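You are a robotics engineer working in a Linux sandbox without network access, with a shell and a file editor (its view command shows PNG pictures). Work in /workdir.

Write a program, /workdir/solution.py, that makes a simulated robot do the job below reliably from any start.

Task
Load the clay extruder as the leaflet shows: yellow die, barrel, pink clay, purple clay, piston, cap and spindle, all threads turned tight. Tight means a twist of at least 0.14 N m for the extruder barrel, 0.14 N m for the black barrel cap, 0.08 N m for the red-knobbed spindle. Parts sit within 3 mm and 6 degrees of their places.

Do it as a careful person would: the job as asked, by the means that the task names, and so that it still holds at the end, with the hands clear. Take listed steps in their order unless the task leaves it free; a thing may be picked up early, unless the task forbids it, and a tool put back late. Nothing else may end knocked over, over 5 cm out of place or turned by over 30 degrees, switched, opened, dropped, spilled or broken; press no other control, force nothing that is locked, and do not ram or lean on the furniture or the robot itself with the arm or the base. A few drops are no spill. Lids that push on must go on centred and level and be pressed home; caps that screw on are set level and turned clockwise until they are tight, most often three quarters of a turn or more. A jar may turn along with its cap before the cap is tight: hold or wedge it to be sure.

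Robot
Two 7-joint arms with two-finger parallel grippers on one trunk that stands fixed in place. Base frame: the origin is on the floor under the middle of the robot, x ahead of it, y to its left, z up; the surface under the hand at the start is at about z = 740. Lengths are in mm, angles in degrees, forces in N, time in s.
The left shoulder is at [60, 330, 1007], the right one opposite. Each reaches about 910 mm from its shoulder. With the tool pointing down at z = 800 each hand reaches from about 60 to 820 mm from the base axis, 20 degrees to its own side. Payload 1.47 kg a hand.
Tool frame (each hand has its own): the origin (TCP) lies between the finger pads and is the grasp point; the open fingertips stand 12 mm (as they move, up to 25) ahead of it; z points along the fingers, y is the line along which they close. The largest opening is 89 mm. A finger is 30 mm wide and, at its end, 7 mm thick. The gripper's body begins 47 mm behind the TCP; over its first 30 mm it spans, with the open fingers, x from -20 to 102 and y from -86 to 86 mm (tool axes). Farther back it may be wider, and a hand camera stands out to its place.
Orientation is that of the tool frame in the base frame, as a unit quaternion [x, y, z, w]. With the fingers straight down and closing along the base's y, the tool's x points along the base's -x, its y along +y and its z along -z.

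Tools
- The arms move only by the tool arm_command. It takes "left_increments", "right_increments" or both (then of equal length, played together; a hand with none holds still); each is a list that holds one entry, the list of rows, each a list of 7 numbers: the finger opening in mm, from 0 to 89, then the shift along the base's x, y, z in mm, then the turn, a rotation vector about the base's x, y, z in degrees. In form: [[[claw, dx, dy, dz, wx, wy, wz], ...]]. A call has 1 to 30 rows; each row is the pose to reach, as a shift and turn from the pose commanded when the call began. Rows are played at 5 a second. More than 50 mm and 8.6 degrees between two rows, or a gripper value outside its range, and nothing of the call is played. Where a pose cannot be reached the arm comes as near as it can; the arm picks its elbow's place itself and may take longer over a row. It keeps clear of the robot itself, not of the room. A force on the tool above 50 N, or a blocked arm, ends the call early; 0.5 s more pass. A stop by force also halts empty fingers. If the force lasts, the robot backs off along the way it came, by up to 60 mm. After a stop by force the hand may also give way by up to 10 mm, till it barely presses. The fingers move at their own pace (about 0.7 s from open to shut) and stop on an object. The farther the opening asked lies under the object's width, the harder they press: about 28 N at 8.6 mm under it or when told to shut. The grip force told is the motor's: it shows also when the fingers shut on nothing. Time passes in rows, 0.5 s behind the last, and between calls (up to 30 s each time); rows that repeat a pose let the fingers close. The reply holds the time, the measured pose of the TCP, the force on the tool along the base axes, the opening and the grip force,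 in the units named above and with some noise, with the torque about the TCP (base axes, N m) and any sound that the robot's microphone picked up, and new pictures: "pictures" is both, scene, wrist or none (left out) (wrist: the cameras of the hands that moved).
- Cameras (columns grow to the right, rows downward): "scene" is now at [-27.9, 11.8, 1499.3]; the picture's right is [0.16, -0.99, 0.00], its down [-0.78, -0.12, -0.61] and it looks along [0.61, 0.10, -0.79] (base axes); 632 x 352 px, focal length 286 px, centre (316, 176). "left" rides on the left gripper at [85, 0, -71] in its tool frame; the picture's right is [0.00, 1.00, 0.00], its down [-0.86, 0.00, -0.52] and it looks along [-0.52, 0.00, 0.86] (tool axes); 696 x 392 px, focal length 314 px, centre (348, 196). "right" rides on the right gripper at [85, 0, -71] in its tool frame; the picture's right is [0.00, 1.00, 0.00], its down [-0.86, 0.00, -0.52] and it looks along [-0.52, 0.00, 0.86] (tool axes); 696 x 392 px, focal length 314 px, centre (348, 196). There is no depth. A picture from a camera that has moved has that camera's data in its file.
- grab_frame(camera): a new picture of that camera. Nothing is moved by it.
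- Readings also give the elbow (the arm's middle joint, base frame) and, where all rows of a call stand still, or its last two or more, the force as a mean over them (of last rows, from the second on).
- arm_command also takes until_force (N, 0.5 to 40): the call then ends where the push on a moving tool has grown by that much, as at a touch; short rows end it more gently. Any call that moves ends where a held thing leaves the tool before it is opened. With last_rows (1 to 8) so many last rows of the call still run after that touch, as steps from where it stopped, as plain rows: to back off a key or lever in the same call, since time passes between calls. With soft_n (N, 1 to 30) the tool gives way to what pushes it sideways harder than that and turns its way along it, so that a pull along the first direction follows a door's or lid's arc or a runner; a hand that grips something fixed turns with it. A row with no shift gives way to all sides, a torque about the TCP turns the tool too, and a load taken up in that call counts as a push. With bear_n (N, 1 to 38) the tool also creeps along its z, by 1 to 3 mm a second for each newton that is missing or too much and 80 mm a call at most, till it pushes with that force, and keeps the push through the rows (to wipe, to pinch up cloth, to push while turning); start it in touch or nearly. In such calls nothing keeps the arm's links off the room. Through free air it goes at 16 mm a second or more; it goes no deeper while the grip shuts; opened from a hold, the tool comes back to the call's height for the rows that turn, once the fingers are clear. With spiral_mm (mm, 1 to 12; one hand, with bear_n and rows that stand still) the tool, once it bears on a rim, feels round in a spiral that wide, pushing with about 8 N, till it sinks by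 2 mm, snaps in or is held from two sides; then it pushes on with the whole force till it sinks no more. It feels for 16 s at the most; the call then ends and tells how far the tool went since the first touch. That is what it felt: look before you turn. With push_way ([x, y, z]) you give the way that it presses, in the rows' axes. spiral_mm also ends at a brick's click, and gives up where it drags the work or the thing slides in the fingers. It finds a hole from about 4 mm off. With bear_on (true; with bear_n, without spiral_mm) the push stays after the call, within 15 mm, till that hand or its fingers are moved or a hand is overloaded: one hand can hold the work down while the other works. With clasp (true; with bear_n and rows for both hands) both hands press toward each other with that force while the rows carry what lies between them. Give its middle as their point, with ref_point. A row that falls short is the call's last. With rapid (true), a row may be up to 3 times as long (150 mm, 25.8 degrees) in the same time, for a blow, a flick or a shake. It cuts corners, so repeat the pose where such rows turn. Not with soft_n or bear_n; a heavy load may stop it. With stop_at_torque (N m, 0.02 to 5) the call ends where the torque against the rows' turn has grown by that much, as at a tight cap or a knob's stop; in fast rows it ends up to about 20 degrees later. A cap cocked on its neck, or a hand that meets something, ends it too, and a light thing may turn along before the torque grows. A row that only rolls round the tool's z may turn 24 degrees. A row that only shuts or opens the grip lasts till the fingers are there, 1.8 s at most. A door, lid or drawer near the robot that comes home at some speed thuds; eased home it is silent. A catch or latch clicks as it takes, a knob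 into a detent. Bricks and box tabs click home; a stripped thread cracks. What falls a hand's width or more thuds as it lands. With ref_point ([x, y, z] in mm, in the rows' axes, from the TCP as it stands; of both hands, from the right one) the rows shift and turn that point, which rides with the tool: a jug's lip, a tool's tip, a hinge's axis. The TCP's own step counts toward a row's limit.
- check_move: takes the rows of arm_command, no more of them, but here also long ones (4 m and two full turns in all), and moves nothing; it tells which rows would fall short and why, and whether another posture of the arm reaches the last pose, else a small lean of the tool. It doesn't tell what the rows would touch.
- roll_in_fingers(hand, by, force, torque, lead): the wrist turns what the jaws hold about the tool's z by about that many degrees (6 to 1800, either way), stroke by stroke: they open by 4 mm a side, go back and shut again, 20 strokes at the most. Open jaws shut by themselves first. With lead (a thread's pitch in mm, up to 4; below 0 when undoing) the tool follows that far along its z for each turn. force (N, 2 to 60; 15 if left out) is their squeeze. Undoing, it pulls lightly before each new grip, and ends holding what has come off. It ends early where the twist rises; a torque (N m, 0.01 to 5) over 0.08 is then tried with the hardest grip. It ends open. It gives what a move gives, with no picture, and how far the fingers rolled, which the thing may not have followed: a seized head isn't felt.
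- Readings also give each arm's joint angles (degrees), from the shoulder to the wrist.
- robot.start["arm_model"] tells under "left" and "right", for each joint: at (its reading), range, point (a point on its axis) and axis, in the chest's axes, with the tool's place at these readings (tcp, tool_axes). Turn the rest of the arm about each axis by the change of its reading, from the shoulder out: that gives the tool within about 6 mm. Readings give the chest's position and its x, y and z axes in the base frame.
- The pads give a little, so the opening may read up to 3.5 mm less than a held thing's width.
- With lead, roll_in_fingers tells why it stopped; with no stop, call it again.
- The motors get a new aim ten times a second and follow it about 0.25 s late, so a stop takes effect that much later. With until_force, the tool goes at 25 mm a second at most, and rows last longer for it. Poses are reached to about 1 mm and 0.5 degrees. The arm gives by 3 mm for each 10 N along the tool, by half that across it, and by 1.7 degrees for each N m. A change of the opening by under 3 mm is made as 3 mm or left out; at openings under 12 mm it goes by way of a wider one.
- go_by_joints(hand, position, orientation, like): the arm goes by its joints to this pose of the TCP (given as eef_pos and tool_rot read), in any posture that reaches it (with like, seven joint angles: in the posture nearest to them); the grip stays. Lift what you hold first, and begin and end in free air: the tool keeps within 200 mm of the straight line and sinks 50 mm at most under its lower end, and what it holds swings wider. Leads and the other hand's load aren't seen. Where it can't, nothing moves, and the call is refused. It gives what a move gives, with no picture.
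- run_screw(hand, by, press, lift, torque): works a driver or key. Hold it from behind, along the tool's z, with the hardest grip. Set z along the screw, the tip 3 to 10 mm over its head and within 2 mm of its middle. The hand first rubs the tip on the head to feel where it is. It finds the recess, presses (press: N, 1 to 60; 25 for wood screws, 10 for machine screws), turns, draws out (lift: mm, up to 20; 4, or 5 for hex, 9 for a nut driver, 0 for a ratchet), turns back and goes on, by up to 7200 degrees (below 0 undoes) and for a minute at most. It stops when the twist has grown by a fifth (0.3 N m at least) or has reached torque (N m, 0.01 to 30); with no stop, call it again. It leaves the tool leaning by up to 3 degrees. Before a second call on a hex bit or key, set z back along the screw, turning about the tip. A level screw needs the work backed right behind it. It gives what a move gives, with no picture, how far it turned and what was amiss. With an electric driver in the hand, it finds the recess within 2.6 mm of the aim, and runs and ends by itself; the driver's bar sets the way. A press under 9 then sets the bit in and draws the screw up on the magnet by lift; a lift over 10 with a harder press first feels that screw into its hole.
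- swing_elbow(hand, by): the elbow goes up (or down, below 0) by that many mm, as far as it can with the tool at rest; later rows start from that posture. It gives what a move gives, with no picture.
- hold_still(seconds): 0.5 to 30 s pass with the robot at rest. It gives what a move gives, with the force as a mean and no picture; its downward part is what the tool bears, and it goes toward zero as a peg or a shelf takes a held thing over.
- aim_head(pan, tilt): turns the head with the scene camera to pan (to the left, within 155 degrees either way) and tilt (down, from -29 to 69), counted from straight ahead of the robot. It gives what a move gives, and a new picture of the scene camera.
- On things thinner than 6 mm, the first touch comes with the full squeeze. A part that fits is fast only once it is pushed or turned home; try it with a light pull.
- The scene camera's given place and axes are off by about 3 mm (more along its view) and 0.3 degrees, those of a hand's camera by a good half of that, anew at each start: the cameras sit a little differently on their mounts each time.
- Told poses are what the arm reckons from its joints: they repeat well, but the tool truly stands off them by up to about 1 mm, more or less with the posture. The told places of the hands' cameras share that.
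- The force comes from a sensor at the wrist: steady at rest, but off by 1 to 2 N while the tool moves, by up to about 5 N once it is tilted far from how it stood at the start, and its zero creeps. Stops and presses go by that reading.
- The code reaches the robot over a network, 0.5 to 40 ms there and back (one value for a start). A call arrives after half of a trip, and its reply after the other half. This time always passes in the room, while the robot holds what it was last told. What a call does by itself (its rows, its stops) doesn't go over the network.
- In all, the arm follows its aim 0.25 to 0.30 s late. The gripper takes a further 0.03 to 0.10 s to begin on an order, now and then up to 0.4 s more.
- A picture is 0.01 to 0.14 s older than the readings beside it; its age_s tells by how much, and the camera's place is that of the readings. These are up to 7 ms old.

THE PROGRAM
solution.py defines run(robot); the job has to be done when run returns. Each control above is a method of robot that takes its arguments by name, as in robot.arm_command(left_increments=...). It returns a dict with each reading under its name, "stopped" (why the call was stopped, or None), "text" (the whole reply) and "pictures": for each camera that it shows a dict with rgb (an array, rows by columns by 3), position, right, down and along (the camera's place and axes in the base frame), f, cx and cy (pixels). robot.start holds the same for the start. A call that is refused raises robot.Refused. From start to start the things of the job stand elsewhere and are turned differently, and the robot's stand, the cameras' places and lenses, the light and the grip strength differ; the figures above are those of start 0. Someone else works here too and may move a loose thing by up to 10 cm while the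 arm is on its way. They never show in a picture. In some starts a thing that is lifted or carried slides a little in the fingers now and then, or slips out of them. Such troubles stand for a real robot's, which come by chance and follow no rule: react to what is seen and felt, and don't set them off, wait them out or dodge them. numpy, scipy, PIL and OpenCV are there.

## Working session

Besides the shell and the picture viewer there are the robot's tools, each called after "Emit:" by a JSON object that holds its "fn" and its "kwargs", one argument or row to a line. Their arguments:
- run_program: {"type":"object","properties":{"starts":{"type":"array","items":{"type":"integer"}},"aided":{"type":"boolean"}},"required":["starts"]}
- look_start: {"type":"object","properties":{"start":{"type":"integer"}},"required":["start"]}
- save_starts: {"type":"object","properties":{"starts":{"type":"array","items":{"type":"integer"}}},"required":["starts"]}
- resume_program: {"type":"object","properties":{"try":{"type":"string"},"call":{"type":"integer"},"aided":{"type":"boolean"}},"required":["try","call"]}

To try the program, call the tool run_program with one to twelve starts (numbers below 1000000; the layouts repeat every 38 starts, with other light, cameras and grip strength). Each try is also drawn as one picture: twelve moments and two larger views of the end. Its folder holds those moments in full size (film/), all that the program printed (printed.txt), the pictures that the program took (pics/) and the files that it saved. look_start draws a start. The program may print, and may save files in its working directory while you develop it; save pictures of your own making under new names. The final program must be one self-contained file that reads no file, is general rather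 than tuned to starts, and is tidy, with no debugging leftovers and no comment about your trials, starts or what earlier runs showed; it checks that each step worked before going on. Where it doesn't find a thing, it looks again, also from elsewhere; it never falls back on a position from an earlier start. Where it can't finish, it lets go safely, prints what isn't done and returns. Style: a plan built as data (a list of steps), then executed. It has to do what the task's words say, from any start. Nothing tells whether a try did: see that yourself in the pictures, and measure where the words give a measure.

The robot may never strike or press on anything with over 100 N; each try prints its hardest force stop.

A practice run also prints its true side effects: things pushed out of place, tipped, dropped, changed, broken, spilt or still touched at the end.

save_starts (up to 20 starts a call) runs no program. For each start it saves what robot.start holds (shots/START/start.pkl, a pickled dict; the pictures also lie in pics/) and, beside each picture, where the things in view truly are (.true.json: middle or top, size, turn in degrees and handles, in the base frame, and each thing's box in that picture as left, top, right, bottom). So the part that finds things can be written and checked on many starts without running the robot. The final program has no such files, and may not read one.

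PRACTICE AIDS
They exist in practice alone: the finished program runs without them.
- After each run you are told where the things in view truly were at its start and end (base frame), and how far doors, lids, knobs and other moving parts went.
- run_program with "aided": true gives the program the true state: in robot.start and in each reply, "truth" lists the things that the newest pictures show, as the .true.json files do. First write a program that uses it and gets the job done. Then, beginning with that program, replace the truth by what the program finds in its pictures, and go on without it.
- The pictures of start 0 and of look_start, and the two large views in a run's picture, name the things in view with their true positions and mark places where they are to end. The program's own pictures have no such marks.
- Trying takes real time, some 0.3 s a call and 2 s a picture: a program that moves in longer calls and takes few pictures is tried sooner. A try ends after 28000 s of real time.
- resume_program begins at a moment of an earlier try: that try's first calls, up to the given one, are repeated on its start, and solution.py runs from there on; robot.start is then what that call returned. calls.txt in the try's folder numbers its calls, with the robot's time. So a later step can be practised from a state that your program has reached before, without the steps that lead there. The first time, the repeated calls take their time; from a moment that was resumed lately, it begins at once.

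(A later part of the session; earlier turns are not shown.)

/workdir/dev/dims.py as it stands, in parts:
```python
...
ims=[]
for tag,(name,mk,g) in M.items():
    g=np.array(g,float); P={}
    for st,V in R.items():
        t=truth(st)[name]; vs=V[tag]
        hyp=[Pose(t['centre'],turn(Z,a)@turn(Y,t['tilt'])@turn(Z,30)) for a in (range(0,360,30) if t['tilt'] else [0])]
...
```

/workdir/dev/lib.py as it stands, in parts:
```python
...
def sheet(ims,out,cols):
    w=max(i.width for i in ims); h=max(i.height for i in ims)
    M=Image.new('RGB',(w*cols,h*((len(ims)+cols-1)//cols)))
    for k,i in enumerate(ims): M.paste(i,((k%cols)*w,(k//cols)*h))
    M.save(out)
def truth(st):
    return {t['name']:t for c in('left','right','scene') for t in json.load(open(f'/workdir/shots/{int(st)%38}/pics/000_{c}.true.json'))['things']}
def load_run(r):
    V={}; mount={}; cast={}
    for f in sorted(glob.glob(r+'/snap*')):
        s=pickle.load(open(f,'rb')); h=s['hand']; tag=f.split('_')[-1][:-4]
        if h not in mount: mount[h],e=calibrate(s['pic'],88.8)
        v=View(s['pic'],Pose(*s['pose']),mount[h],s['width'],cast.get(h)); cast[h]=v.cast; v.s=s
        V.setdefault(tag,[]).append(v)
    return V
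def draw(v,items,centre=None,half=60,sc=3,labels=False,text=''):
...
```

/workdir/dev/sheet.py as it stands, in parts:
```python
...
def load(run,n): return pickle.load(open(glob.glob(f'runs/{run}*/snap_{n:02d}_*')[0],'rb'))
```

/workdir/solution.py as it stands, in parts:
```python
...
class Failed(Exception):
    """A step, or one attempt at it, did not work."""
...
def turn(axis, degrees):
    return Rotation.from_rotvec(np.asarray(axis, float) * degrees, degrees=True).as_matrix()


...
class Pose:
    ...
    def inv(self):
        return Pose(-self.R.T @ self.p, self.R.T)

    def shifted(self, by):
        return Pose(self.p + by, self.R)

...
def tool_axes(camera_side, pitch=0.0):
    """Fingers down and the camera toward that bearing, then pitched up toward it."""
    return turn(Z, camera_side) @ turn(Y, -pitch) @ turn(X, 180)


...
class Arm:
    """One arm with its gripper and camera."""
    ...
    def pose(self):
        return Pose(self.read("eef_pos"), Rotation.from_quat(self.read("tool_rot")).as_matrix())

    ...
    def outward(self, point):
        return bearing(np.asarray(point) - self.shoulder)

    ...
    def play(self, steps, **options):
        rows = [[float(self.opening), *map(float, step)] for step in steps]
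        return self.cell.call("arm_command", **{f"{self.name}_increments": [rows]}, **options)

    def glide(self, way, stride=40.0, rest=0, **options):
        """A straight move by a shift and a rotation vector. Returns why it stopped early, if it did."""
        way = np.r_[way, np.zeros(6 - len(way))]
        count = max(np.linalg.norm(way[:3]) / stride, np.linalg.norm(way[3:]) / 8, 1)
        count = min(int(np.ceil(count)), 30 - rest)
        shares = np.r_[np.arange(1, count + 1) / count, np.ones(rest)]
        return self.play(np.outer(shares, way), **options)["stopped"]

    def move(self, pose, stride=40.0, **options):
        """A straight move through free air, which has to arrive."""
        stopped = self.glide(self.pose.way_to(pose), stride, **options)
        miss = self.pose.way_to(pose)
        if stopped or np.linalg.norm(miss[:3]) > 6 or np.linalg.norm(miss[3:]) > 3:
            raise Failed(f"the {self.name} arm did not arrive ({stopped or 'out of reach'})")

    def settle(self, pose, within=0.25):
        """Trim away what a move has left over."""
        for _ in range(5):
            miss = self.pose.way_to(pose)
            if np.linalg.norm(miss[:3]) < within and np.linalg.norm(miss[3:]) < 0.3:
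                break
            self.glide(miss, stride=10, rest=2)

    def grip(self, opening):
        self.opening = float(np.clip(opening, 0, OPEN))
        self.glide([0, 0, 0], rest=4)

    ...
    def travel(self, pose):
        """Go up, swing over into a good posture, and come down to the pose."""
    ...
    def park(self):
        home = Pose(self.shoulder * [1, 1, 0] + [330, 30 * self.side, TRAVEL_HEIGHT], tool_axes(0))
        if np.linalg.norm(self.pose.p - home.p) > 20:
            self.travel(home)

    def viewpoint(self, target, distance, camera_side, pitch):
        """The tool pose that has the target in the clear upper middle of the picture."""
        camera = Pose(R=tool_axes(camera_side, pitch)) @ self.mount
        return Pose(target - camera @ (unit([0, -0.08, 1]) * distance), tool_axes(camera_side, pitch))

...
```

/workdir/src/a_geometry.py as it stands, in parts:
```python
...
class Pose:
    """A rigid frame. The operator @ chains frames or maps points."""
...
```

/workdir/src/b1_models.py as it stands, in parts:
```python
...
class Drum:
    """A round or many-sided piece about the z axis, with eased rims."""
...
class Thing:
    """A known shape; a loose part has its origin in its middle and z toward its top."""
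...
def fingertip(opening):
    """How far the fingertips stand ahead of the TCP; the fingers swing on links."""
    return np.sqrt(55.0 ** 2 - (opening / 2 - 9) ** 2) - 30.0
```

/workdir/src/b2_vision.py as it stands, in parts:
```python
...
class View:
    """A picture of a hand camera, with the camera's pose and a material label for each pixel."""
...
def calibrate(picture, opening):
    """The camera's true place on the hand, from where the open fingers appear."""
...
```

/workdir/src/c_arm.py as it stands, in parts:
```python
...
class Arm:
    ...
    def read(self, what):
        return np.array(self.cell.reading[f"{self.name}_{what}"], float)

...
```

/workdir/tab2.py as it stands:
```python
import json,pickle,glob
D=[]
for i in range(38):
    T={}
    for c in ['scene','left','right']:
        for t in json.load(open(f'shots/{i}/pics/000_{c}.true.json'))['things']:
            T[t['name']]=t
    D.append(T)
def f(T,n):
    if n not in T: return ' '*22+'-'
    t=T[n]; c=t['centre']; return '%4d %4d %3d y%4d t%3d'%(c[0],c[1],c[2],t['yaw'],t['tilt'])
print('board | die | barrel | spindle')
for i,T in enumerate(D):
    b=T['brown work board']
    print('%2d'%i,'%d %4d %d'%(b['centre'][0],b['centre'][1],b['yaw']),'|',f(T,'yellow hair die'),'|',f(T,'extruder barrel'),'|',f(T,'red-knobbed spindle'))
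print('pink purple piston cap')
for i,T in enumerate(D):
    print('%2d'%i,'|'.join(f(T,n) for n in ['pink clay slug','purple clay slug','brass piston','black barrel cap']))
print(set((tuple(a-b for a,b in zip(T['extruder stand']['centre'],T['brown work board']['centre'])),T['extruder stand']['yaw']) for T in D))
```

```bash
cd /workdir; python tab2.py | head -120; ls runs/005_start35 runs/004_start3; cat shots/35/pics/000_scene.true.json | head -c 2500
```

```text
board | die | barrel | spindle
 0 595  100 -90 |  697  182 754 y 118 t  0 |  755  133 765 y  45 t105 |  742 -124 755 y 160 t 86
 1 595  100 -90 |  736  251 754 y  10 t  0 |  700  157 768 y -57 t 96 |  708 -154 760 y  15 t 77
 2 645  100 -90 |  689  210 754 y-117 t  0 |  775   -5 768 y 100 t 96 |  659 -200 755 y  77 t 86
 3 595  100 -90 |  658  209 754 y -21 t  0 |  697    9 768 y  11 t 96 |  712 -170 760 y -87 t 76
 4 595  100 -90 |  593  227 754 y  39 t  0 |  722  151 768 y  58 t 96 |  640 -209 756 y -59 t 67
 5 595  -50 -90 |  751  111 751 y  44 t 40 |  727 -279 768 y -37 t 96 |  580 -294 760 y  62 t 77
 6 595   50 -90 |  726  112 754 y-174 t  0 |  720 -147 768 y  93 t 96 |  653 -294 751 y  10 t 76
 7 595 -100 -90 |  720   30 754 y  -8 t  0 |  694 -137 768 y   2 t 96 |  604 -344 760 y -72 t 77
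 8 595   50 -90 |  734  175 754 y -18 t  0 |  686  -92 768 y  60 t 96 |  577 -244 757 y -67 t 69
 9 595  -50 -90 |  750  131 752 y -87 t 41 |  711  -94 768 y -92 t 96 |  609 -379 751 y -49 t 77
10 595   50 -90 |  744  144 754 y-158 t  0 |  616 -140 768 y  36 t 96 |  610 -206 760 y -60 t 77
11 595  -50 -90 |  743   69 754 y -85 t  0 |  699 -257 768 y 142 t 96 |  612 -331 760 y 171 t 76
12 645 -100 -90 |  642  116 754 y -61 t  0 |  732 -196 768 y -86 t 96 |  670 -388 755 y -16 t 86
13 595  100 -90 |  714  214 754 y   9 t  0 |  579  219 768 y 173 t 96 |  628 -186 760 y -14 t 77
14 595 -100 -90 |  694 -165 754 y-174 t  0 |  720 -277 768 y 135 t 96 |  695 -357 760 y  22 t 77
15 595    0 -90 |  587   87 754 y  94 t  0 |  730  131 768 y  97 t 96 |  587 -230 760 y  68 t 76
16 645    0 -90 |  632  142 754 y -29 t  0 |  741  -84 768 y -12 t 96 |  666 -285 760 y 161 t 77
17 595   50 -90 |  582  199 754 y-101 t  0 |  749  -64 764 y  62 t105 |  745 -175 756 y  24 t 67
18 595   50 -90 |  613  150 754 y  28 t  0 |  722    4 768 y 121 t 96 |  559 -240 755 y 120 t 86
19 595    0 -90 |  607  204 754 y  25 t  0 |  777  116 759 y  -7 t 96 |  561 -264 760 y-114 t 77
20 595  100 -90 |  750  105 752 y 112 t 46 |  661  -69 768 y 180 t 96 |  699 -139 760 y 125 t 77
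21 595    0 -90 |  718    3 754 y-145 t  0 |  685   89 768 y   1 t 96 |  589 -242 760 y-164 t 77
22 595 -100 -90 |  725  -19 754 y 102 t  0 |  696 -194 768 y  90 t 96 |  682 -377 760 y-175 t 76
23 595    0 -90 |  739  196 754 y-166 t  0 |  686   22 768 y-114 t 96 |  717 -276 760 y -77 t 77
24 595   50 -90 |  751   64 751 y 127 t 38 |  705 -131 768 y  61 t 96 |  696 -213 760 y 133 t 77
25 595   50 -90 |  642  162 754 y 136 t  0 |  754  -59 763 y -31 t 88 |  658 -229 760 y-165 t 76
26 645  150 -90 |  728  131 754 y -56 t  0 |  671   47 768 y-130 t 96 |  768 -136 758 y-113 t 72
27 595  100 -90 |  736   -7 754 y 103 t  0 |  692  231 768 y-141 t 96 |  653 -213 756 y -69 t 67
28 645  100 -90 |  734  237 754 y   0 t  0 |  777   61 768 y -19 t 96 |  627 -265 751 y  59 t 76
29 595  100 -90 |  741  176 754 y-179 t  0 |  648  -69 768 y -99 t 96 |  683 -237 751 y -60 t 77
30 595  100 -90 |  595  258 754 y 149 t  0 |  687   80 768 y 118 t 96 |  672 -237 751 y -40 t 77
31 645  -50 -90 |  715   34 754 y -93 t  0 |  728 -222 768 y -20 t 95 |  699 -322 760 y 166 t 76
32 645   50 -90 |  734  195 754 y  -9 t  0 |  772   -5 768 y-148 t 96 |  628 -178 760 y 175 t 77
33 595   50 -90 |  739   50 754 y   2 t  0 |  618  -62 768 y-114 t 96 |  605 -281 751 y -39 t 77
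34 595   50 -90 |  585  192 754 y 138 t  0 |  682   29 768 y 176 t 96 |  614 -264 756 y -66 t 67
35 595    0 -90 |  584  117 754 y 112 t  0 |  609 -116 768 y 147 t 96 |  614 -265 760 y-166 t 77
36 645  150 -90 |  726  119 754 y 160 t  0 |  624  -74 768 y-130 t 96 |  746 -136 760 y -48 t 77
37 595  100 -90 |  575  216 754 y  58 t  0 |  715  -67 768 y 112 t 96 |  627 -169 760 y -37 t 77
pink purple piston cap
 0  479  169 760 y-135 t  0| 418  139 751 y-155 t  0| 487  -95 757 y 167 t  0| 471  106 758 y  99 t  0
 1  528  335 760 y  30 t  0| 457   79 760 y   6 t  0| 460  130 757 y -75 t  0| 504  387 758 y   4 t  0
 2  588  389 760 y  57 t  0| 471    7 751 y  68 t  0| 592  -66 757 y-130 t  0| 518  329 758 y 131 t  0
 3  466   19 760 y  -4 t  0| 459  120 760 y -61 t  0| 449  -79 757 y 128 t  0| 534  383 758 y 124 t  0
 4  473   94 760 y  75 t  0| 530 -154 760 y  60 t  0| 423  207 750 y  88 t 90| 462  152 758 y-117 t  0
 5  479 -189 760 y 126 t  0| 450 -132 760 y  29 t  0| 458  -42 757 y   4 t  0| 469   10 758 y  21 t  0
 6  499  -78 760 y -83 t  0| 488   93 760 y-124 t  0| 429 -112 750 y -90 t 90| 446  144 758 y -57 t  0
 7  501 -188 760 y-116 t  0| 503  -95 760 y -94 t  0| 455 -209 757 y  60 t  0| 429 -136 754 y-178 t 16
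 8  471   18 760 y 150 t  0| 480 -107 760 y  88 t  0| 494 -191 757 y -38 t  0| 466  140 758 y 154 t  0
 9  462   35 760 y  83 t  0| 420 -129 751 y  51 t  0| 424 -174 748 y 165 t  0| 454   88 758 y  40 t  0
10  463 -150 760 y-137 t  0| 456   41 760 y -38 t  0| 502  161 757 y-143 t  0| 430  201 754 y  82 t 17
11  452  -88 760 y  29 t  0| 450 -179 760 y-154 t  0| 491  -58 757 y -94 t  0| 472   20 758 y   6 t  0
12  515 -195 760 y -60 t  0| 503  -78 760 y 119 t  0| 604   14 757 y 104 t  0| 502  145 758 y-163 t  0
13  485   37 760 y-111 t  0| 426   87 751 y -66 t  0| 510  186 757 y   8 t  0| 490  386 758 y-117 t  0
14  424 -285 751 y-123 t  0| 456  -12 760 y -36 t  0| 526 -372 757 y  -7 t  0| 508  189 758 y  50 t  0
15  461  -61 760 y -71 t  0| 470  -23 760 y-144 t  0| 482 -287 757 y  31 t  0| 446   78 758 y -90 t  0
16  513 -174 760 y   8 t  0| 571 -289 760 y 179 t  0| 541   78 757 y -13 t  0| 565  291 758 y-134 t  0
17  449  115 760 y -57 t  0| 423  -73 751 y  34 t  0| 522  233 757 y -78 t  0| 510  309 758 y  35 t  0
18  416  137 749 y  79 t 90| 501 -128 760 y  10 t  0| 452   73 757 y 173 t  0| 507  297 758 y 167 t  0
19  420  -69 749 y -80 t 90| 521  -91 760 y-105 t  0| 419  133 748 y 152 t  0| 505  242 758 y  37 t  0
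20  534  396 760 y  58 t  0| 528 -194 760 y -58 t  0| 481   24 757 y -18 t  0| 553  222 758 y  -2 t  0
21  413  107 749 y -87 t 90| 456   47 760 y  19 t  0| 481  184 757 y  68 t  0| 447  240 758 y 137 t  0
22  414  122 749 y  88 t 90| 477  -82 760 y -44 t  0| 466 -228 757 y -55 t  0| 493   93 758 y -34 t  0
23  485  188 760 y 127 t  0| 453  -75 760 y -47 t  0| 460   77 757 y -86 t  0| 459  250 758 y-169 t  0
24  470  311 760 y 135 t  0| 485   24 760 y  40 t  0| 417  -56 748 y 149 t  0| 532  328 758 y  28 t  0
25  477 -145 760 y  34 t  0| 485  -15 760 y -46 t  0| 516 -156 757 y-102 t  0| 473  212 758 y  27 t  0
26  543  300 760 y  61 t  0| 523   11 760 y  64 t  0| 469  127 748 y-131 t  0| 523  245 758 y 114 t  0
27  467  208 760 y  75 t  0| 488   33 760 y  86 t  0| 528 -177 757 y -88 t  0| 489  373 758 y -70 t  0
28  461  147 749 y -87 t 90| 468  -66 751 y -39 t  0| 532   98 757 y 167 t  0| 522  313 758 y 130 t  0
29  470  158 760 y  51 t  0| 449  -98 760 y  28 t  0| 453 -145 757 y  -2 t  0| 541  263 758 y-141 t  0
30  419  170 749 y  81 t 90| 497   70 760 y 110 t  0| 419   25 748 y -79 t  0| 552  376 758 y -56 t  0
31  530 -139 760 y 142 t  0| 575 -208 760 y -74 t  0| 524 -288 757 y-116 t  0| 521  195 758 y-157 t  0
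32  475  216 751 y -42 t  0| 473   32 751 y  10 t  0| 575 -205 757 y -83 t  0| 552  -78 758 y-163 t  0
33  495 -138 760 y-168 t  0| 432   70 749 y  90 t 90| 418  -46 748 y 127 t  0| 440  187 757 y  99 t 29
34  454 -119 760 y 179 t  0| 416  -86 749 y 100 t 90| 553 -248 757 y-152 t  0| 458   17 758 y -81 t  0
35  447   69 760 y  -2 t  0| 455 -222 760 y -76 t  0| 510 -104 757 y  83 t  0| 432  156 755 y  38 t 18
36  472  337 751 y 164 t  0| 509 -122 760 y-114 t  0| 475  -76 750 y  88 t 90| 559  388 758 y -15 t  0
37  527    6 760 y  91 t  0| 498  168 760 y-104 t  0| 462 -154 757 y-100 t  0| 467  286 758 y 116 t  0
{((-14.0, 0.0, 24.0), -90.0)}
runs/004_start3:
calls.txt
film
film.png
pics
printed.txt
snap_00_stand.pkl
snap_01_stand.pkl
snap_02_stand.pkl
snap_03_stand.pkl
snap_04_leaflet.pkl
snap_05_leaflet.pkl
snap_06_leaflet.pkl
snap_07_barrel.pkl
snap_08_die.pkl
snap_09_slug.pkl
snap_10_cap.pkl
snap_11_piston.pkl
snap_12_spindle.pkl
snap_13_spindle.pkl
solution.py

runs/005_start35:
calls.txt
film
film.png
pics
printed.txt
snap_00_boss.pkl
snap_01_boss.pkl
snap_02_boss.pkl
snap_03_bosstop.pkl
snap_04_bossside.pkl
snap_05_cap.pkl
snap_06_barrel.pkl
snap_07_barrel.pkl
snap_08_spindle.pkl
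snap_09_spindle.pkl
snap_10_piston.pkl
snap_11_grip_side.pkl
snap_12_grip_front.pkl
snap_13_grip_back30.pkl
snap_14_grip_side30.pkl
solution.py
{"time_s": 0.0, "things": [{"name": "yellow hair die", "centre": [584.0, 117.0, 754.0], "size": [24.0, 24.0, 11.0], "yaw": 112.0, "tilt": 0, "foot_top_z": [749.0, 760.0], "box": [256, 163, 263, 170]}, {"name": "pink clay slug", "centre": [447.0, 69.0, 760.0], "size": [19.0, 19.0, 22.0], "yaw": -2.0, "tilt": 0, "foot_top_z": [749.0, 771.0], "box": [271, 193, 277, 201]}, {"name": "purple clay slug", "centre": [455.0, -222.0, 760.0], "size": [19.0, 19.0, 22.0], "yaw": -76.0, "tilt": 0, "foot_top_z": [749.0, 771.0], "box": [359, 182, 365, 190]}, {"name": "brass piston", "centre": [510.0, -104.0, 757.0], "size": [20.0, 20.0, 16.0], "yaw": 83.0, "tilt": 0, "foot_top_z": [749.0, 765.0], "box": [322, 173, 327, 180]}, {"name": "extruder barrel", "centre": [609.0, -116.0, 768.0], "size": [42.0, 42.0, 84.0], "yaw": 147.0, "tilt": 96, "foot_top_z": [741.0, 795.0], "box": [312, 142, 337, 161]}, {"name": "black barrel cap", "centre": [432.0, 156.0, 755.0], "size": [38.0, 38.0, 19.0], "yaw": 38.0, "tilt": 18, "foot_top_z": [737.0, 772.0], "box": [240, 198, 254, 211]}, {"name": "red-knobbed spindle", "centre": [614.0, -265.0, 760.0], "size": [34.0, 34.0, 68.0], "yaw": -166.0, "tilt": 77, "foot_top_z": [733.0, 787.0], "box": [361, 139, 370, 158]}, {"name": "extruder stand", "centre": [581.0, 0.0, 783.0], "size": [124.0, 112.0, 68.0], "yaw": -90.0, "tilt": 0, "foot_top_z": [749.0, 817.0], "box": [275, 144, 312, 178]}, {"name": "brown work board", "centre": [595.0, 0.0, 759.0], "size": [600.0, 300.0, 39.0], "yaw": -90.0, "tilt": 0, "foot_top_z": [740.0, 779.0], "box": [202, 126, 385, 208]}, {"name": "green rope die", "centre": [640.0, 155.0, 754.0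], "size": [24.0, 24.0, 11.0], "yaw": -90.0, "tilt": 0, "foot_top_z": [749.0, 760.0], "box": [245, 152, 253, 158]}, {"name": "red ribbon die", "centre": [695.0, 185.0, 754.0], "size": [24.0, 24.0, 11.0], "yaw": -90.0, "tilt": 0, "foot_top_z": [749.0, 760.0], "box": [238, 142, 245, 148]}]}
```

```bash
cd /workdir; cat > dev/show.py <<'E'
exec(open('dev/lib.py').read())
import sys
fs=sys.argv[2:]
ims=[]
for f in fs:
    s=pickle.load(open(f,'rb')); im=Image.fromarray(s['pic']['rgb'].astype('uint8')); ImageDraw.Draw(im).text((2,2),f.split('/')[-1],fill=(255,0,0)); ims.append(im)
sheet(ims,sys.argv[1],2)
E
python dev/show.py v/a.png runs/005_start35/snap_0[0-7]*.pkl; python dev/show.py v/b.png runs/004_start3/snap_0[0456]*.pkl  runs/005_start35/snap_1[1-4]*.pkl
```

```text
(no output)
```

View /workdir/v/a.png

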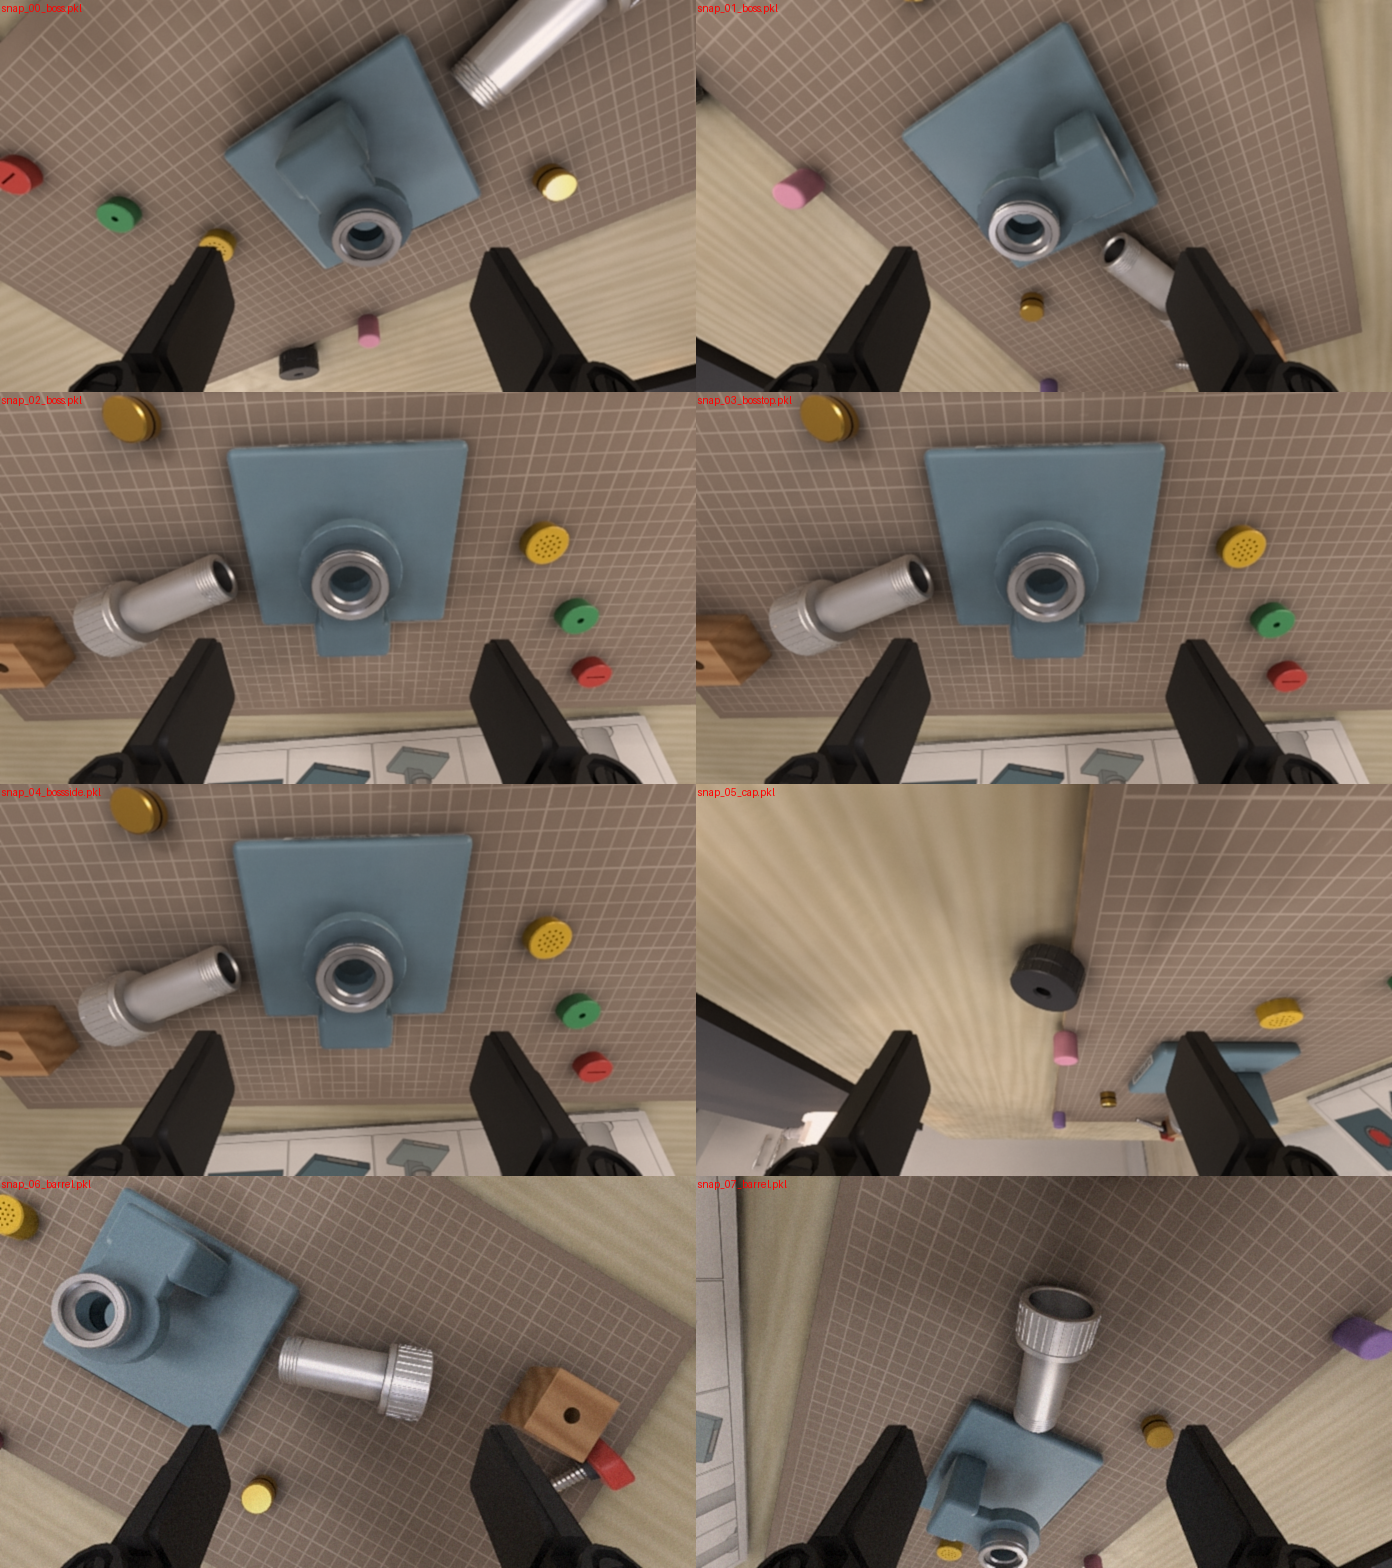

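View /workdir/v/b.png

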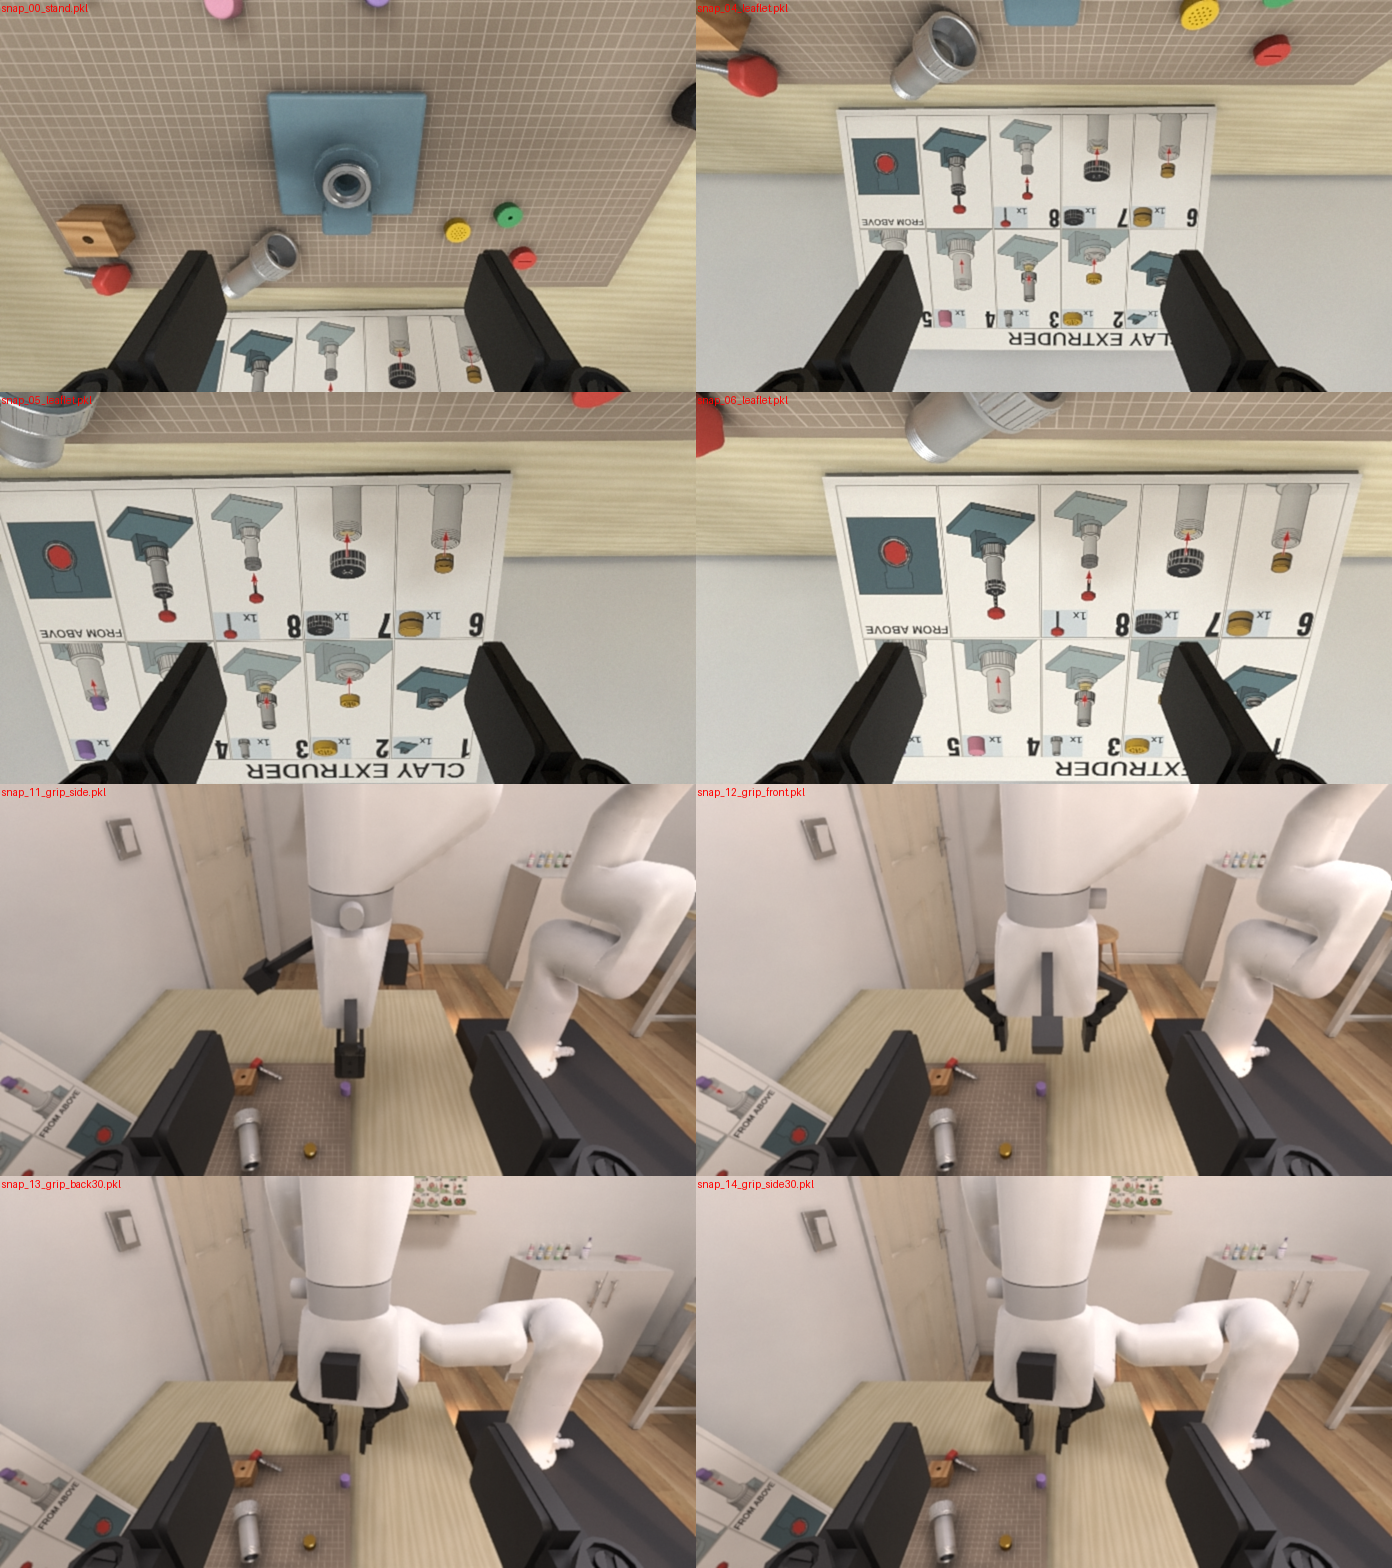

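```bash
cd /workdir; cat > dev/t.py <<'E'
exec(open('dev/lib.py').read())
R={r.split('start')[1]:load_run(r) for r in sorted(glob.glob('runs/00[67]_*'))}
pickle.dump(None,open('/tmp/x','wb'))
ims=[]
for st,V in R.items():
    t=truth(st)['extruder stand']; c=np.array(t['centre'])+[8,0,34]
    for v in V['stand']:
        ims.append(draw(v,[],centre=c,half=45,sc=3,text=st))
sheet(ims,'v/a.png',6)
E
python dev/t.py
```

```text
(no output)
```

View /workdir/v/a.png

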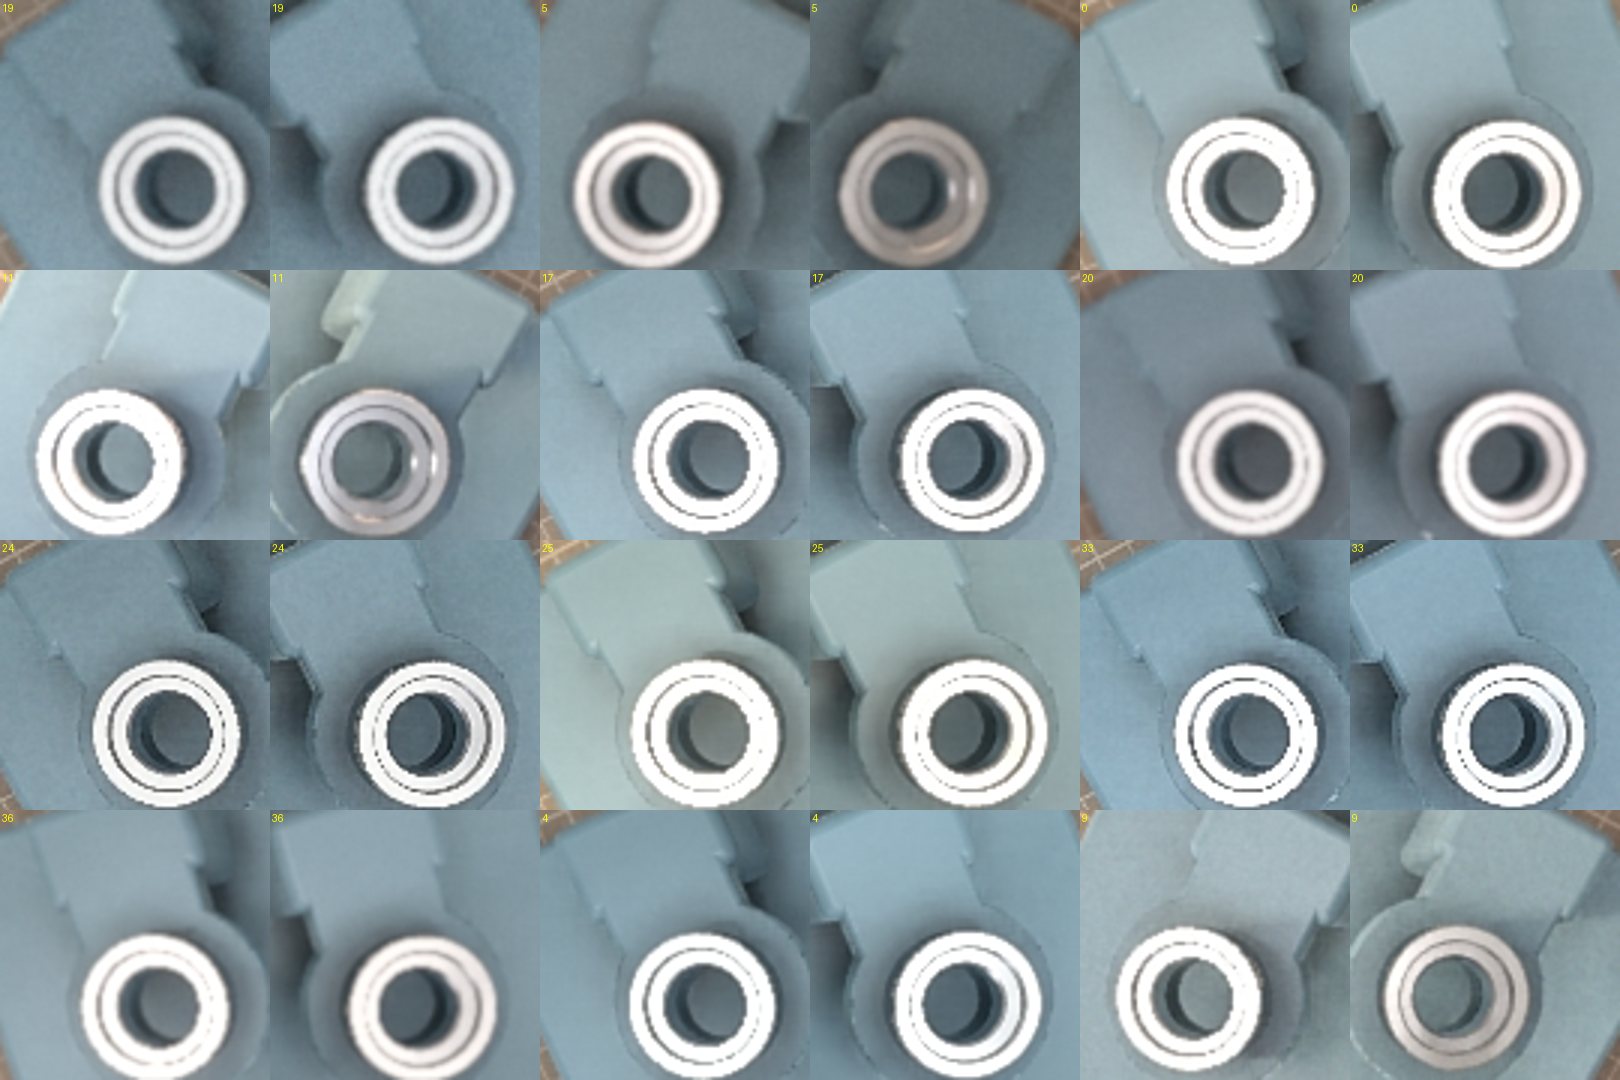

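```bash
cd /workdir; cat > dev/t.py <<'E'
exec(open('dev/lib.py').read())
R={r.split('start')[1]:load_run(r) for r in sorted(glob.glob('runs/00[67]_*'))}
ims=[]
for r0 in (16,16.5,17):
  E=[]
  for st,V in R.items():
    t=truth(st)['extruder stand']; c=np.array(t['centre'])+[-2,0,34]
    pc=[Drum(('steel','glare'),r0,-0.3,0,ease=0.1)]
    p,q=fit(pc,Pose(c),V['stand'],[10,10,5,0,0,0],(14,10,6,4,3,2,2))
    E.append(np.r_[p.p-t['centre'],q])
    if r0==16.5:
      for v in V['stand']: ims.append(draw(v,[(pc,p)],half=45,sc=3,text=st))
  E=np.array(E); print(r0,E.mean(0),E.std(0))
  if r0==16.5: print(E)
sheet(ims,'v/a.png',6)
E
python dev/t.py; sed -i "s/t=truth(st)\[name\]; vs=V\[tag\]/t=truth(st)[name]; V.setdefault('pink',[v for v in V['clay'] if v.shows(np.array([truth(st)['pink clay slug']['centre']]))[0] and np.linalg.norm(v.project(np.array(truth(st)['pink clay slug']['centre']))-v.centre)<130]); vs=V[tag]/; s/^for tag,(name,mk,g) in M.items():/for tag,(name,mk,g) in list(M.items())[3:]:/" dev/dims.py; python dev/dims.py
```

```text
16 [-6.24  0.19 34.95  0.82] [0.43 0.42 0.49 0.06]
16.5 [-6.35  0.2  33.68  0.95] [0.43 0.4  0.56 0.02]
[[-6.36 -0.05 33.74  0.96]
 [-7.01 -0.05 34.03  0.91]
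 [-5.78  0.32 33.26  0.99]
 [-6.17 -0.12 34.28  0.95]
 [-5.99  0.08 33.32  0.95]
 [-6.91 -0.84 32.43  0.99]
 [-6.48  0.56 33.15  0.93]
 [-6.03  0.43 34.33  0.96]
 [-6.94  0.57 33.42  0.91]
 [-6.62  0.59 33.85  0.98]
 [-6.22  0.44 34.09  0.95]
 [-5.69  0.48 34.31  0.95]]
17 [-6.57  0.27 32.09  0.69] [0.41 0.44 0.56 0.05]
pink [ 9.3 10.8] err mean [-0.36 -0.13  0.12] std [0.94 0.47 0.62] 
 tilt [0. 1. 5. 1. 0. 1. 1. 0. 0. 0. 0. 0.] q [0.88 0.92 0.62 0.96 0.94 0.89 0.94 0.94 0.92 0.96 0.93 0.95]
piston [9.4 8.4] err mean [-0.44 -0.08  0.66] std [0.73 0.54 2.62] 
 tilt [ 0. 11.  2. 12.  2. 11.  6.  1.  0. -7.  1.  1.] q [0.8  0.72 0.75 0.76 0.68 0.73 0.6  0.74 0.82 0.67 0.66 0.79]
cap [19.2  9.3] err mean [-0.35  0.3   0.96] std [0.46 0.59 0.62] 
 tilt [ 0.  0.  1.  1.  1.  1.  1.  1. -1.  0.  1.  2.] q [0.88 0.85 0.82 0.88 0.88 0.79 0.85 0.84 0.95 0.9  0.9  0.86]
```

```bash
cd /workdir
cat > mk <<'E'
#!/bin/bash
# ./mk [dev files...] : solution.py = src/*.py (or $SRC) + the given files
cd /workdir; cat ${SRC:-src/*.py} "$@" > solution.py; python -m py_compile solution.py && wc -l solution.py
E
chmod +x mk
cat > dev/x0.py <<'E'

import pickle
np.set_printoptions(precision=2, suppress=True, linewidth=200)
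TH=dict(die=Thing('yellow hair die',Drum(('yellow',),11.9,-5.5,5.5)),
 pink=Thing('pink clay slug',Drum(('pink',),9.4,-11,11,ease=1.2)),
 purple=Thing('purple clay slug',Drum(('purple',),9.4,-11,11,ease=1.2)),
 piston=Thing('brass piston',Drum(('yellow',),9.7,-8,8)),
 cap=Thing('black barrel cap',Drum(('black',),19.2,-9.5,9.5)),
 barrel=Thing('extruder barrel',Drum(('steel',),21.4,-42,-22.4),Drum(('steel',),20.4,-22.4,-17.8),Drum(('steel',),14.4,-17.8,42)),
 spindle=Thing('red-knobbed spindle',Drum(('red',),17,20,34,6,1.5),Drum(('steel',),3.7,-34,20)))
BOSS=[Drum(('steel','glare'),16.45,-0.3,0,ease=0.1)]
class Cell:
    def __init__(s, robot):
        s.robot=robot; s.reading=robot.start; s.n=0; s.T={}
        s.L,s.R=s.arms=[Arm(s,'left'),Arm(s,'right')]
        for a in s.arms: a.cast=None
        s.note(robot.start)
    def note(s,out):
        for t in out.get('truth') or []: s.T[t['name']]=t
    def call(s,name,**k):
        try: out=getattr(s.robot,name)(**k)
        except s.robot.Refused as e: raise Failed(str(e))
        if 'left_eef_pos' in out: s.reading=out
        s.note(out); s.last=out
        return out
    def snap(s,arm,tag):
        out=arm.play([[0]*6],pictures='wrist'); pic=out['pictures'][arm.name]
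        pickle.dump(dict(pic=pic,truth=out.get('truth'),pose=(arm.pose.p,arm.pose.R),width=arm.width,hand=arm.name,joints=arm.read('joint angles'),mount=(arm.mount.p,arm.mount.R),cast=arm.cast),open('snap_%02d_%s.pkl'%(s.n,tag),'wb')); s.n+=1
        if arm.cast is None and tag=='survey': arm.mount,e=calibrate(pic,88.8)
        v=View(pic,arm.pose,arm.mount,arm.width,arm.cast); arm.cast=v.cast
        return v
    def say(s,arm,tag):
        print(tag,arm.name,'p',arm.pose.p,'z',arm.pose.z,'F',arm.read('wrist_force'),'M',arm.read('torque'),'w',arm.width,arm.read('grip_force'),s.last.get('stopped'))
    def text(s):
        print('   >>',' | '.join(l for l in s.last['text'].split('\n') if not l.startswith(('left_','right_','chest','head','pictures','truth'))))
    def true(s,n):
        t=s.T[TH[n].name]; return t['centre'],t['tilt']
    def two(s,a,t,tag,d=215):
        v=a.viewpoint(t,d,a.outward(t),22)
        a.travel(v.shifted(v.y*60)); A=s.snap(a,tag); a.move(v.shifted(-v.y*60)); return [A,s.snap(a,tag)]
    def find(s,a,n):
        c,tilt=s.true(n); vs=s.two(a,np.array(c),n); c,tilt=s.true(n)
        hyp=[Pose(c,turn(Z,h)@turn(Y,tilt)@turn(Z,30)) for h in (range(0,360,30) if tilt>2 else [0])]
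        fr=[5,5,5,20,20,20 if n=='spindle' else 0] if tilt>2 else [5,5,0.3,0,0,0]
        p,q=max((fit(TH[n].pieces,h,vs,fr) for h in hyp),key=lambda x:x[1])
        print('found',n,p.p,p.z,q,'true',c,tilt); TH[n].pose=p; return p
    def boss(s,a):
        c=np.array(s.T['extruder stand']['centre'])+[-6,0,34]
        p,q=fit(BOSS,Pose(c),s.two(a,c,'boss'),[10,10,0.3,0,0,0]); print('boss',p.p,q,c); return p
    def begin(s):
        for a in s.arms: a.park()
        for a in s.arms:
            a.travel(a.viewpoint(np.array([610,170*a.side,745]),400,0,31)); s.snap(a,'survey')
        for a in s.arms: a.park()
    def save(s,f,**k):
        pickle.dump(dict(T=s.T,arms=[(a.mount.p,a.mount.R,a.cast,a.opening) for a in s.arms],n=s.n,**k),open(f,'wb'))
    def load(s,f):
        d=pickle.load(open(f,'rb')); s.T={**d['T'],**s.T}
        for a,(p,R,c,o) in zip(s.arms,d['arms']): a.mount=Pose(p,R); a.cast=c; a.opening=o
        return d
E
cat > dev/e4.py <<'E'
def run(robot):
    c=Cell(robot); c.begin(); a=c.L
    boss=c.boss(a); d=c.find(a,'die')
    R=tool_axes(a.outward(d.p))
    g=Pose([*d.p[:2],749+5+fingertip(24)],R)
    a.travel(g.shifted([0,0,50])); a.grip(44); c.say(a,'open'); c.snap(a,'hover')
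    a.move(g.shifted([0,0,8])); a.settle(g); c.say(a,'at'); c.snap(a,'at')
    a.grip(24-4); c.say(a,'grip'); c.snap(a,'grip')
    held=a.pose.inv()@d
    a.glide([0,0,30]); c.say(a,'lift'); v=c.snap(a,'held')
    p,q=fit(TH['die'].pieces,a.pose@held,[v],[3,3,1,3,3,0]); print(held.p,(a.pose.inv()@p).p,(a.pose.inv()@p).z,q,c.true('die'))
    t=Pose(boss.p+[0,0,5.5+10],np.eye(3)); R=tool_axes(a.outward(boss.p))
    g=Pose(t.p-R@held.p,R); a.travel(g.shifted([0,0,20])); a.settle(g); v=c.snap(a,'over'); c.say(a,'over')
    p,q=fit(BOSS,boss,[v],[3,3,0.3,0,0,0]); print('boss again',p.p,q,c.true('die'))
    a.glide([0,0,-20],stride=2,until_force=3); c.say(a,'down'); c.text(); print('die bottom',(a.pose@held).p-[0,0,5.5]); c.snap(a,'down'); print(c.true('die'))
    a.play([[0]*6]*4,bear_n=8,spiral_mm=3); c.say(a,'spiral'); c.text(); print('die bottom',(a.pose@held).p-[0,0,5.5])
    a.grip(40); a.glide([0,0,40]); c.snap(a,'after'); print(c.true('die'))
    c.save('state.pkl',boss=boss.p)
E
./mk dev/x0.py dev/e4.py
```

```text
571 solution.py
```

Emit:
{"fn": "run_program", "kwargs": {
  "starts": [37],
  "aided": true
}}

```text
start 37: the program ran to its end; ended at 74 s after 50 calls; force stops 0; side effects: none; picture: runs/009_start37/film.png
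truly, at the start (base frame, mm): yellow hair die middle [575.0, 216.0, 754.0], turned 58.0 degrees; pink clay slug middle [527.0, 6.0, 760.0], turned 91.0 degrees; purple clay slug middle [498.0, 168.0, 760.0], turned -104.0 degrees; brass piston middle [462.0, -154.0, 757.0], turned -100.0 degrees; extruder barrel middle [715.0, -67.0, 768.0], turned 112.0 degrees; black barrel cap middle [467.0, 286.0, 758.0], turned 116.0 degrees; red-knobbed spindle middle [627.0, -169.0, 760.0], turned -37.0 degrees; extruder stand middle [581.0, 100.0, 783.0], turned -90.0 degrees; brown work board middle [595.0, 100.0, 759.0], turned -90.0 degrees
truly, at the end (base frame, mm): yellow hair die middle [575.0, 100.0, 819.0], turned 43.0 degrees; pink clay slug middle [527.0, 6.0, 760.0], turned 91.0 degrees; purple clay slug middle [498.0, 168.0, 760.0], turned -104.0 degrees; brass piston middle [462.0, -154.0, 757.0], turned -100.0 degrees; extruder barrel middle [715.0, -67.0, 768.0], turned 112.0 degrees; black barrel cap middle [467.0, 286.0, 758.0], turned 116.0 degrees; red-knobbed spindle middle [627.0, -169.0, 760.0], turned -37.0 degrees; extruder stand middle [581.0, 100.0, 783.0], turned -90.0 degrees; brown work board middle [595.0, 100.0, 759.0], turned -90.0 degrees; green rope die middle [640.0, 255.0, 754.0], turned -90.0 degrees; red ribbon die middle [695.0, 285.0, 754.0], turned -90.0 degrees; extruder leaflet middle [886.0, 74.0, 873.0], turned -89.0 degrees
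boss [574.4   99.99 816.87] 0.9427505320265546 [575. 100. 817.]
found die [574.3  215.93 754.23] [ 0. -0.  1.] 0.702293187240055 true [575.0, 216.0, 754.0] 0
open left p [574.3 216.5 828.6] z [ 0.  0. -1.] F [0.2 0.2 0.3] M [-0.02  0.02  0.  ] w 43.7 0.1 None
at left p [574.3 215.8 778.9] z [ 0.  0. -1.] F [0.1 0.2 0. ] M [-0.02  0.03  0.  ] w 43.7 0.0 None
grip left p [574.3 215.8 779. ] z [ 0.  0. -1.] F [0.2 0.3 0.1] M [-0.03  0.05  0.01] w 23.0 18.1 None
lift left p [572.9 216.3 808.3] z [ 0.  0. -1.] F [0.3 0.6 0.1] M [-0.09  0.05  0.02] w 23.0 18.0 None
[-0.02 -0.03 24.77] [ 0.26 -0.05 24.17] [ 0.03 -0.01 -1.  ] 0.9431945306993481 ([575.0, 216.0, 785.0], 0)
over left p [574.2 100.  857.2] z [-0. -0. -1.] F [ 0.2  0.3 -0.1] M [-0.04  0.01  0.  ] w 22.6 17.4 None
boss again [576.64  99.27 816.8 ] 0.6050261867566199 ([575.0, 100.0, 832.0], 0)
down left p [575.  100.  844.9] z [-0. -0. -1.] F [0.1 0.  0.4] M [-0.01 -0.01  0.01] w 22.6 17.4 stopped in row 9 (left hand): the force on the tool changed by as much as was asked; the commanded pose now lies on the row's line, as far along as the tool got
   >> time: 61.8 | left joints allow a turn about the tool's z of: [210.0, -210.0] | stopped in row 9 (left hand): the force on the tool changed by as much as was asked; the commanded pose now lies on the row's line, as far along as the tool got
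die bottom [574.94 100.   814.63]
([575.0, 100.0, 819.0], 0)
spiral left p [572.7 100.1 845.6] z [ 0.02 -0.   -1.  ] F [-0.2  0.5  0.7] M [-0.05  0.03  0.  ] w 22.6 17.5 stopped in row 4 (left hand): it sank and bears again, or is held from two sides; the commanded pose is now the measured one
   >> time: 70.3 | left joints allow a turn about the tool's z of: [210.0, -210.0] | the left tool went since the first touch: [-2.0, 0.3, 0.5] | stopped in row 4 (left hand): it sank and bears again, or is held from two sides; the commanded pose is now the measured one
die bottom [573.28 100.01 815.33]
([575.0, 100.0, 819.0], 0)
```

```bash
cd /workdir; cut -c1-220 runs/009_start37/calls.txt | tail -32; python dev/show.py v/a.png runs/009_start37/snap_0[6-9]*.pkl runs/009_start37/snap_1*.pkl
```

```text
19 29.9 s arm_command
20 30.7 s arm_command
21 32.3 s arm_command
22 33.1 s arm_command
23 34.5 s arm_command
24 35.5 s arm_command
25 37.0 s go_by_joints
26 38.0 s arm_command
27 39.2 s arm_command
28 41.2 s arm_command
29 42.0 s arm_command
30 43.1 s arm_command
31 44.3 s arm_command
32 45.5 s arm_command
33 46.3 s arm_command
34 48.7 s arm_command
35 49.5 s arm_command
36 50.4 s arm_command
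37 51.2 s arm_command
38 52.8 s arm_command
39 54.0 s arm_command
40 55.0 s go_by_joints
41 56.0 s arm_command
42 57.1 s arm_command
43 58.5 s arm_command
44 59.3 s arm_command
45 61.8 s arm_command
46 62.6 s arm_command
47 70.3 s arm_command
48 72.1 s arm_command
49 72.9 s arm_command
50 73.7 s arm_command
```

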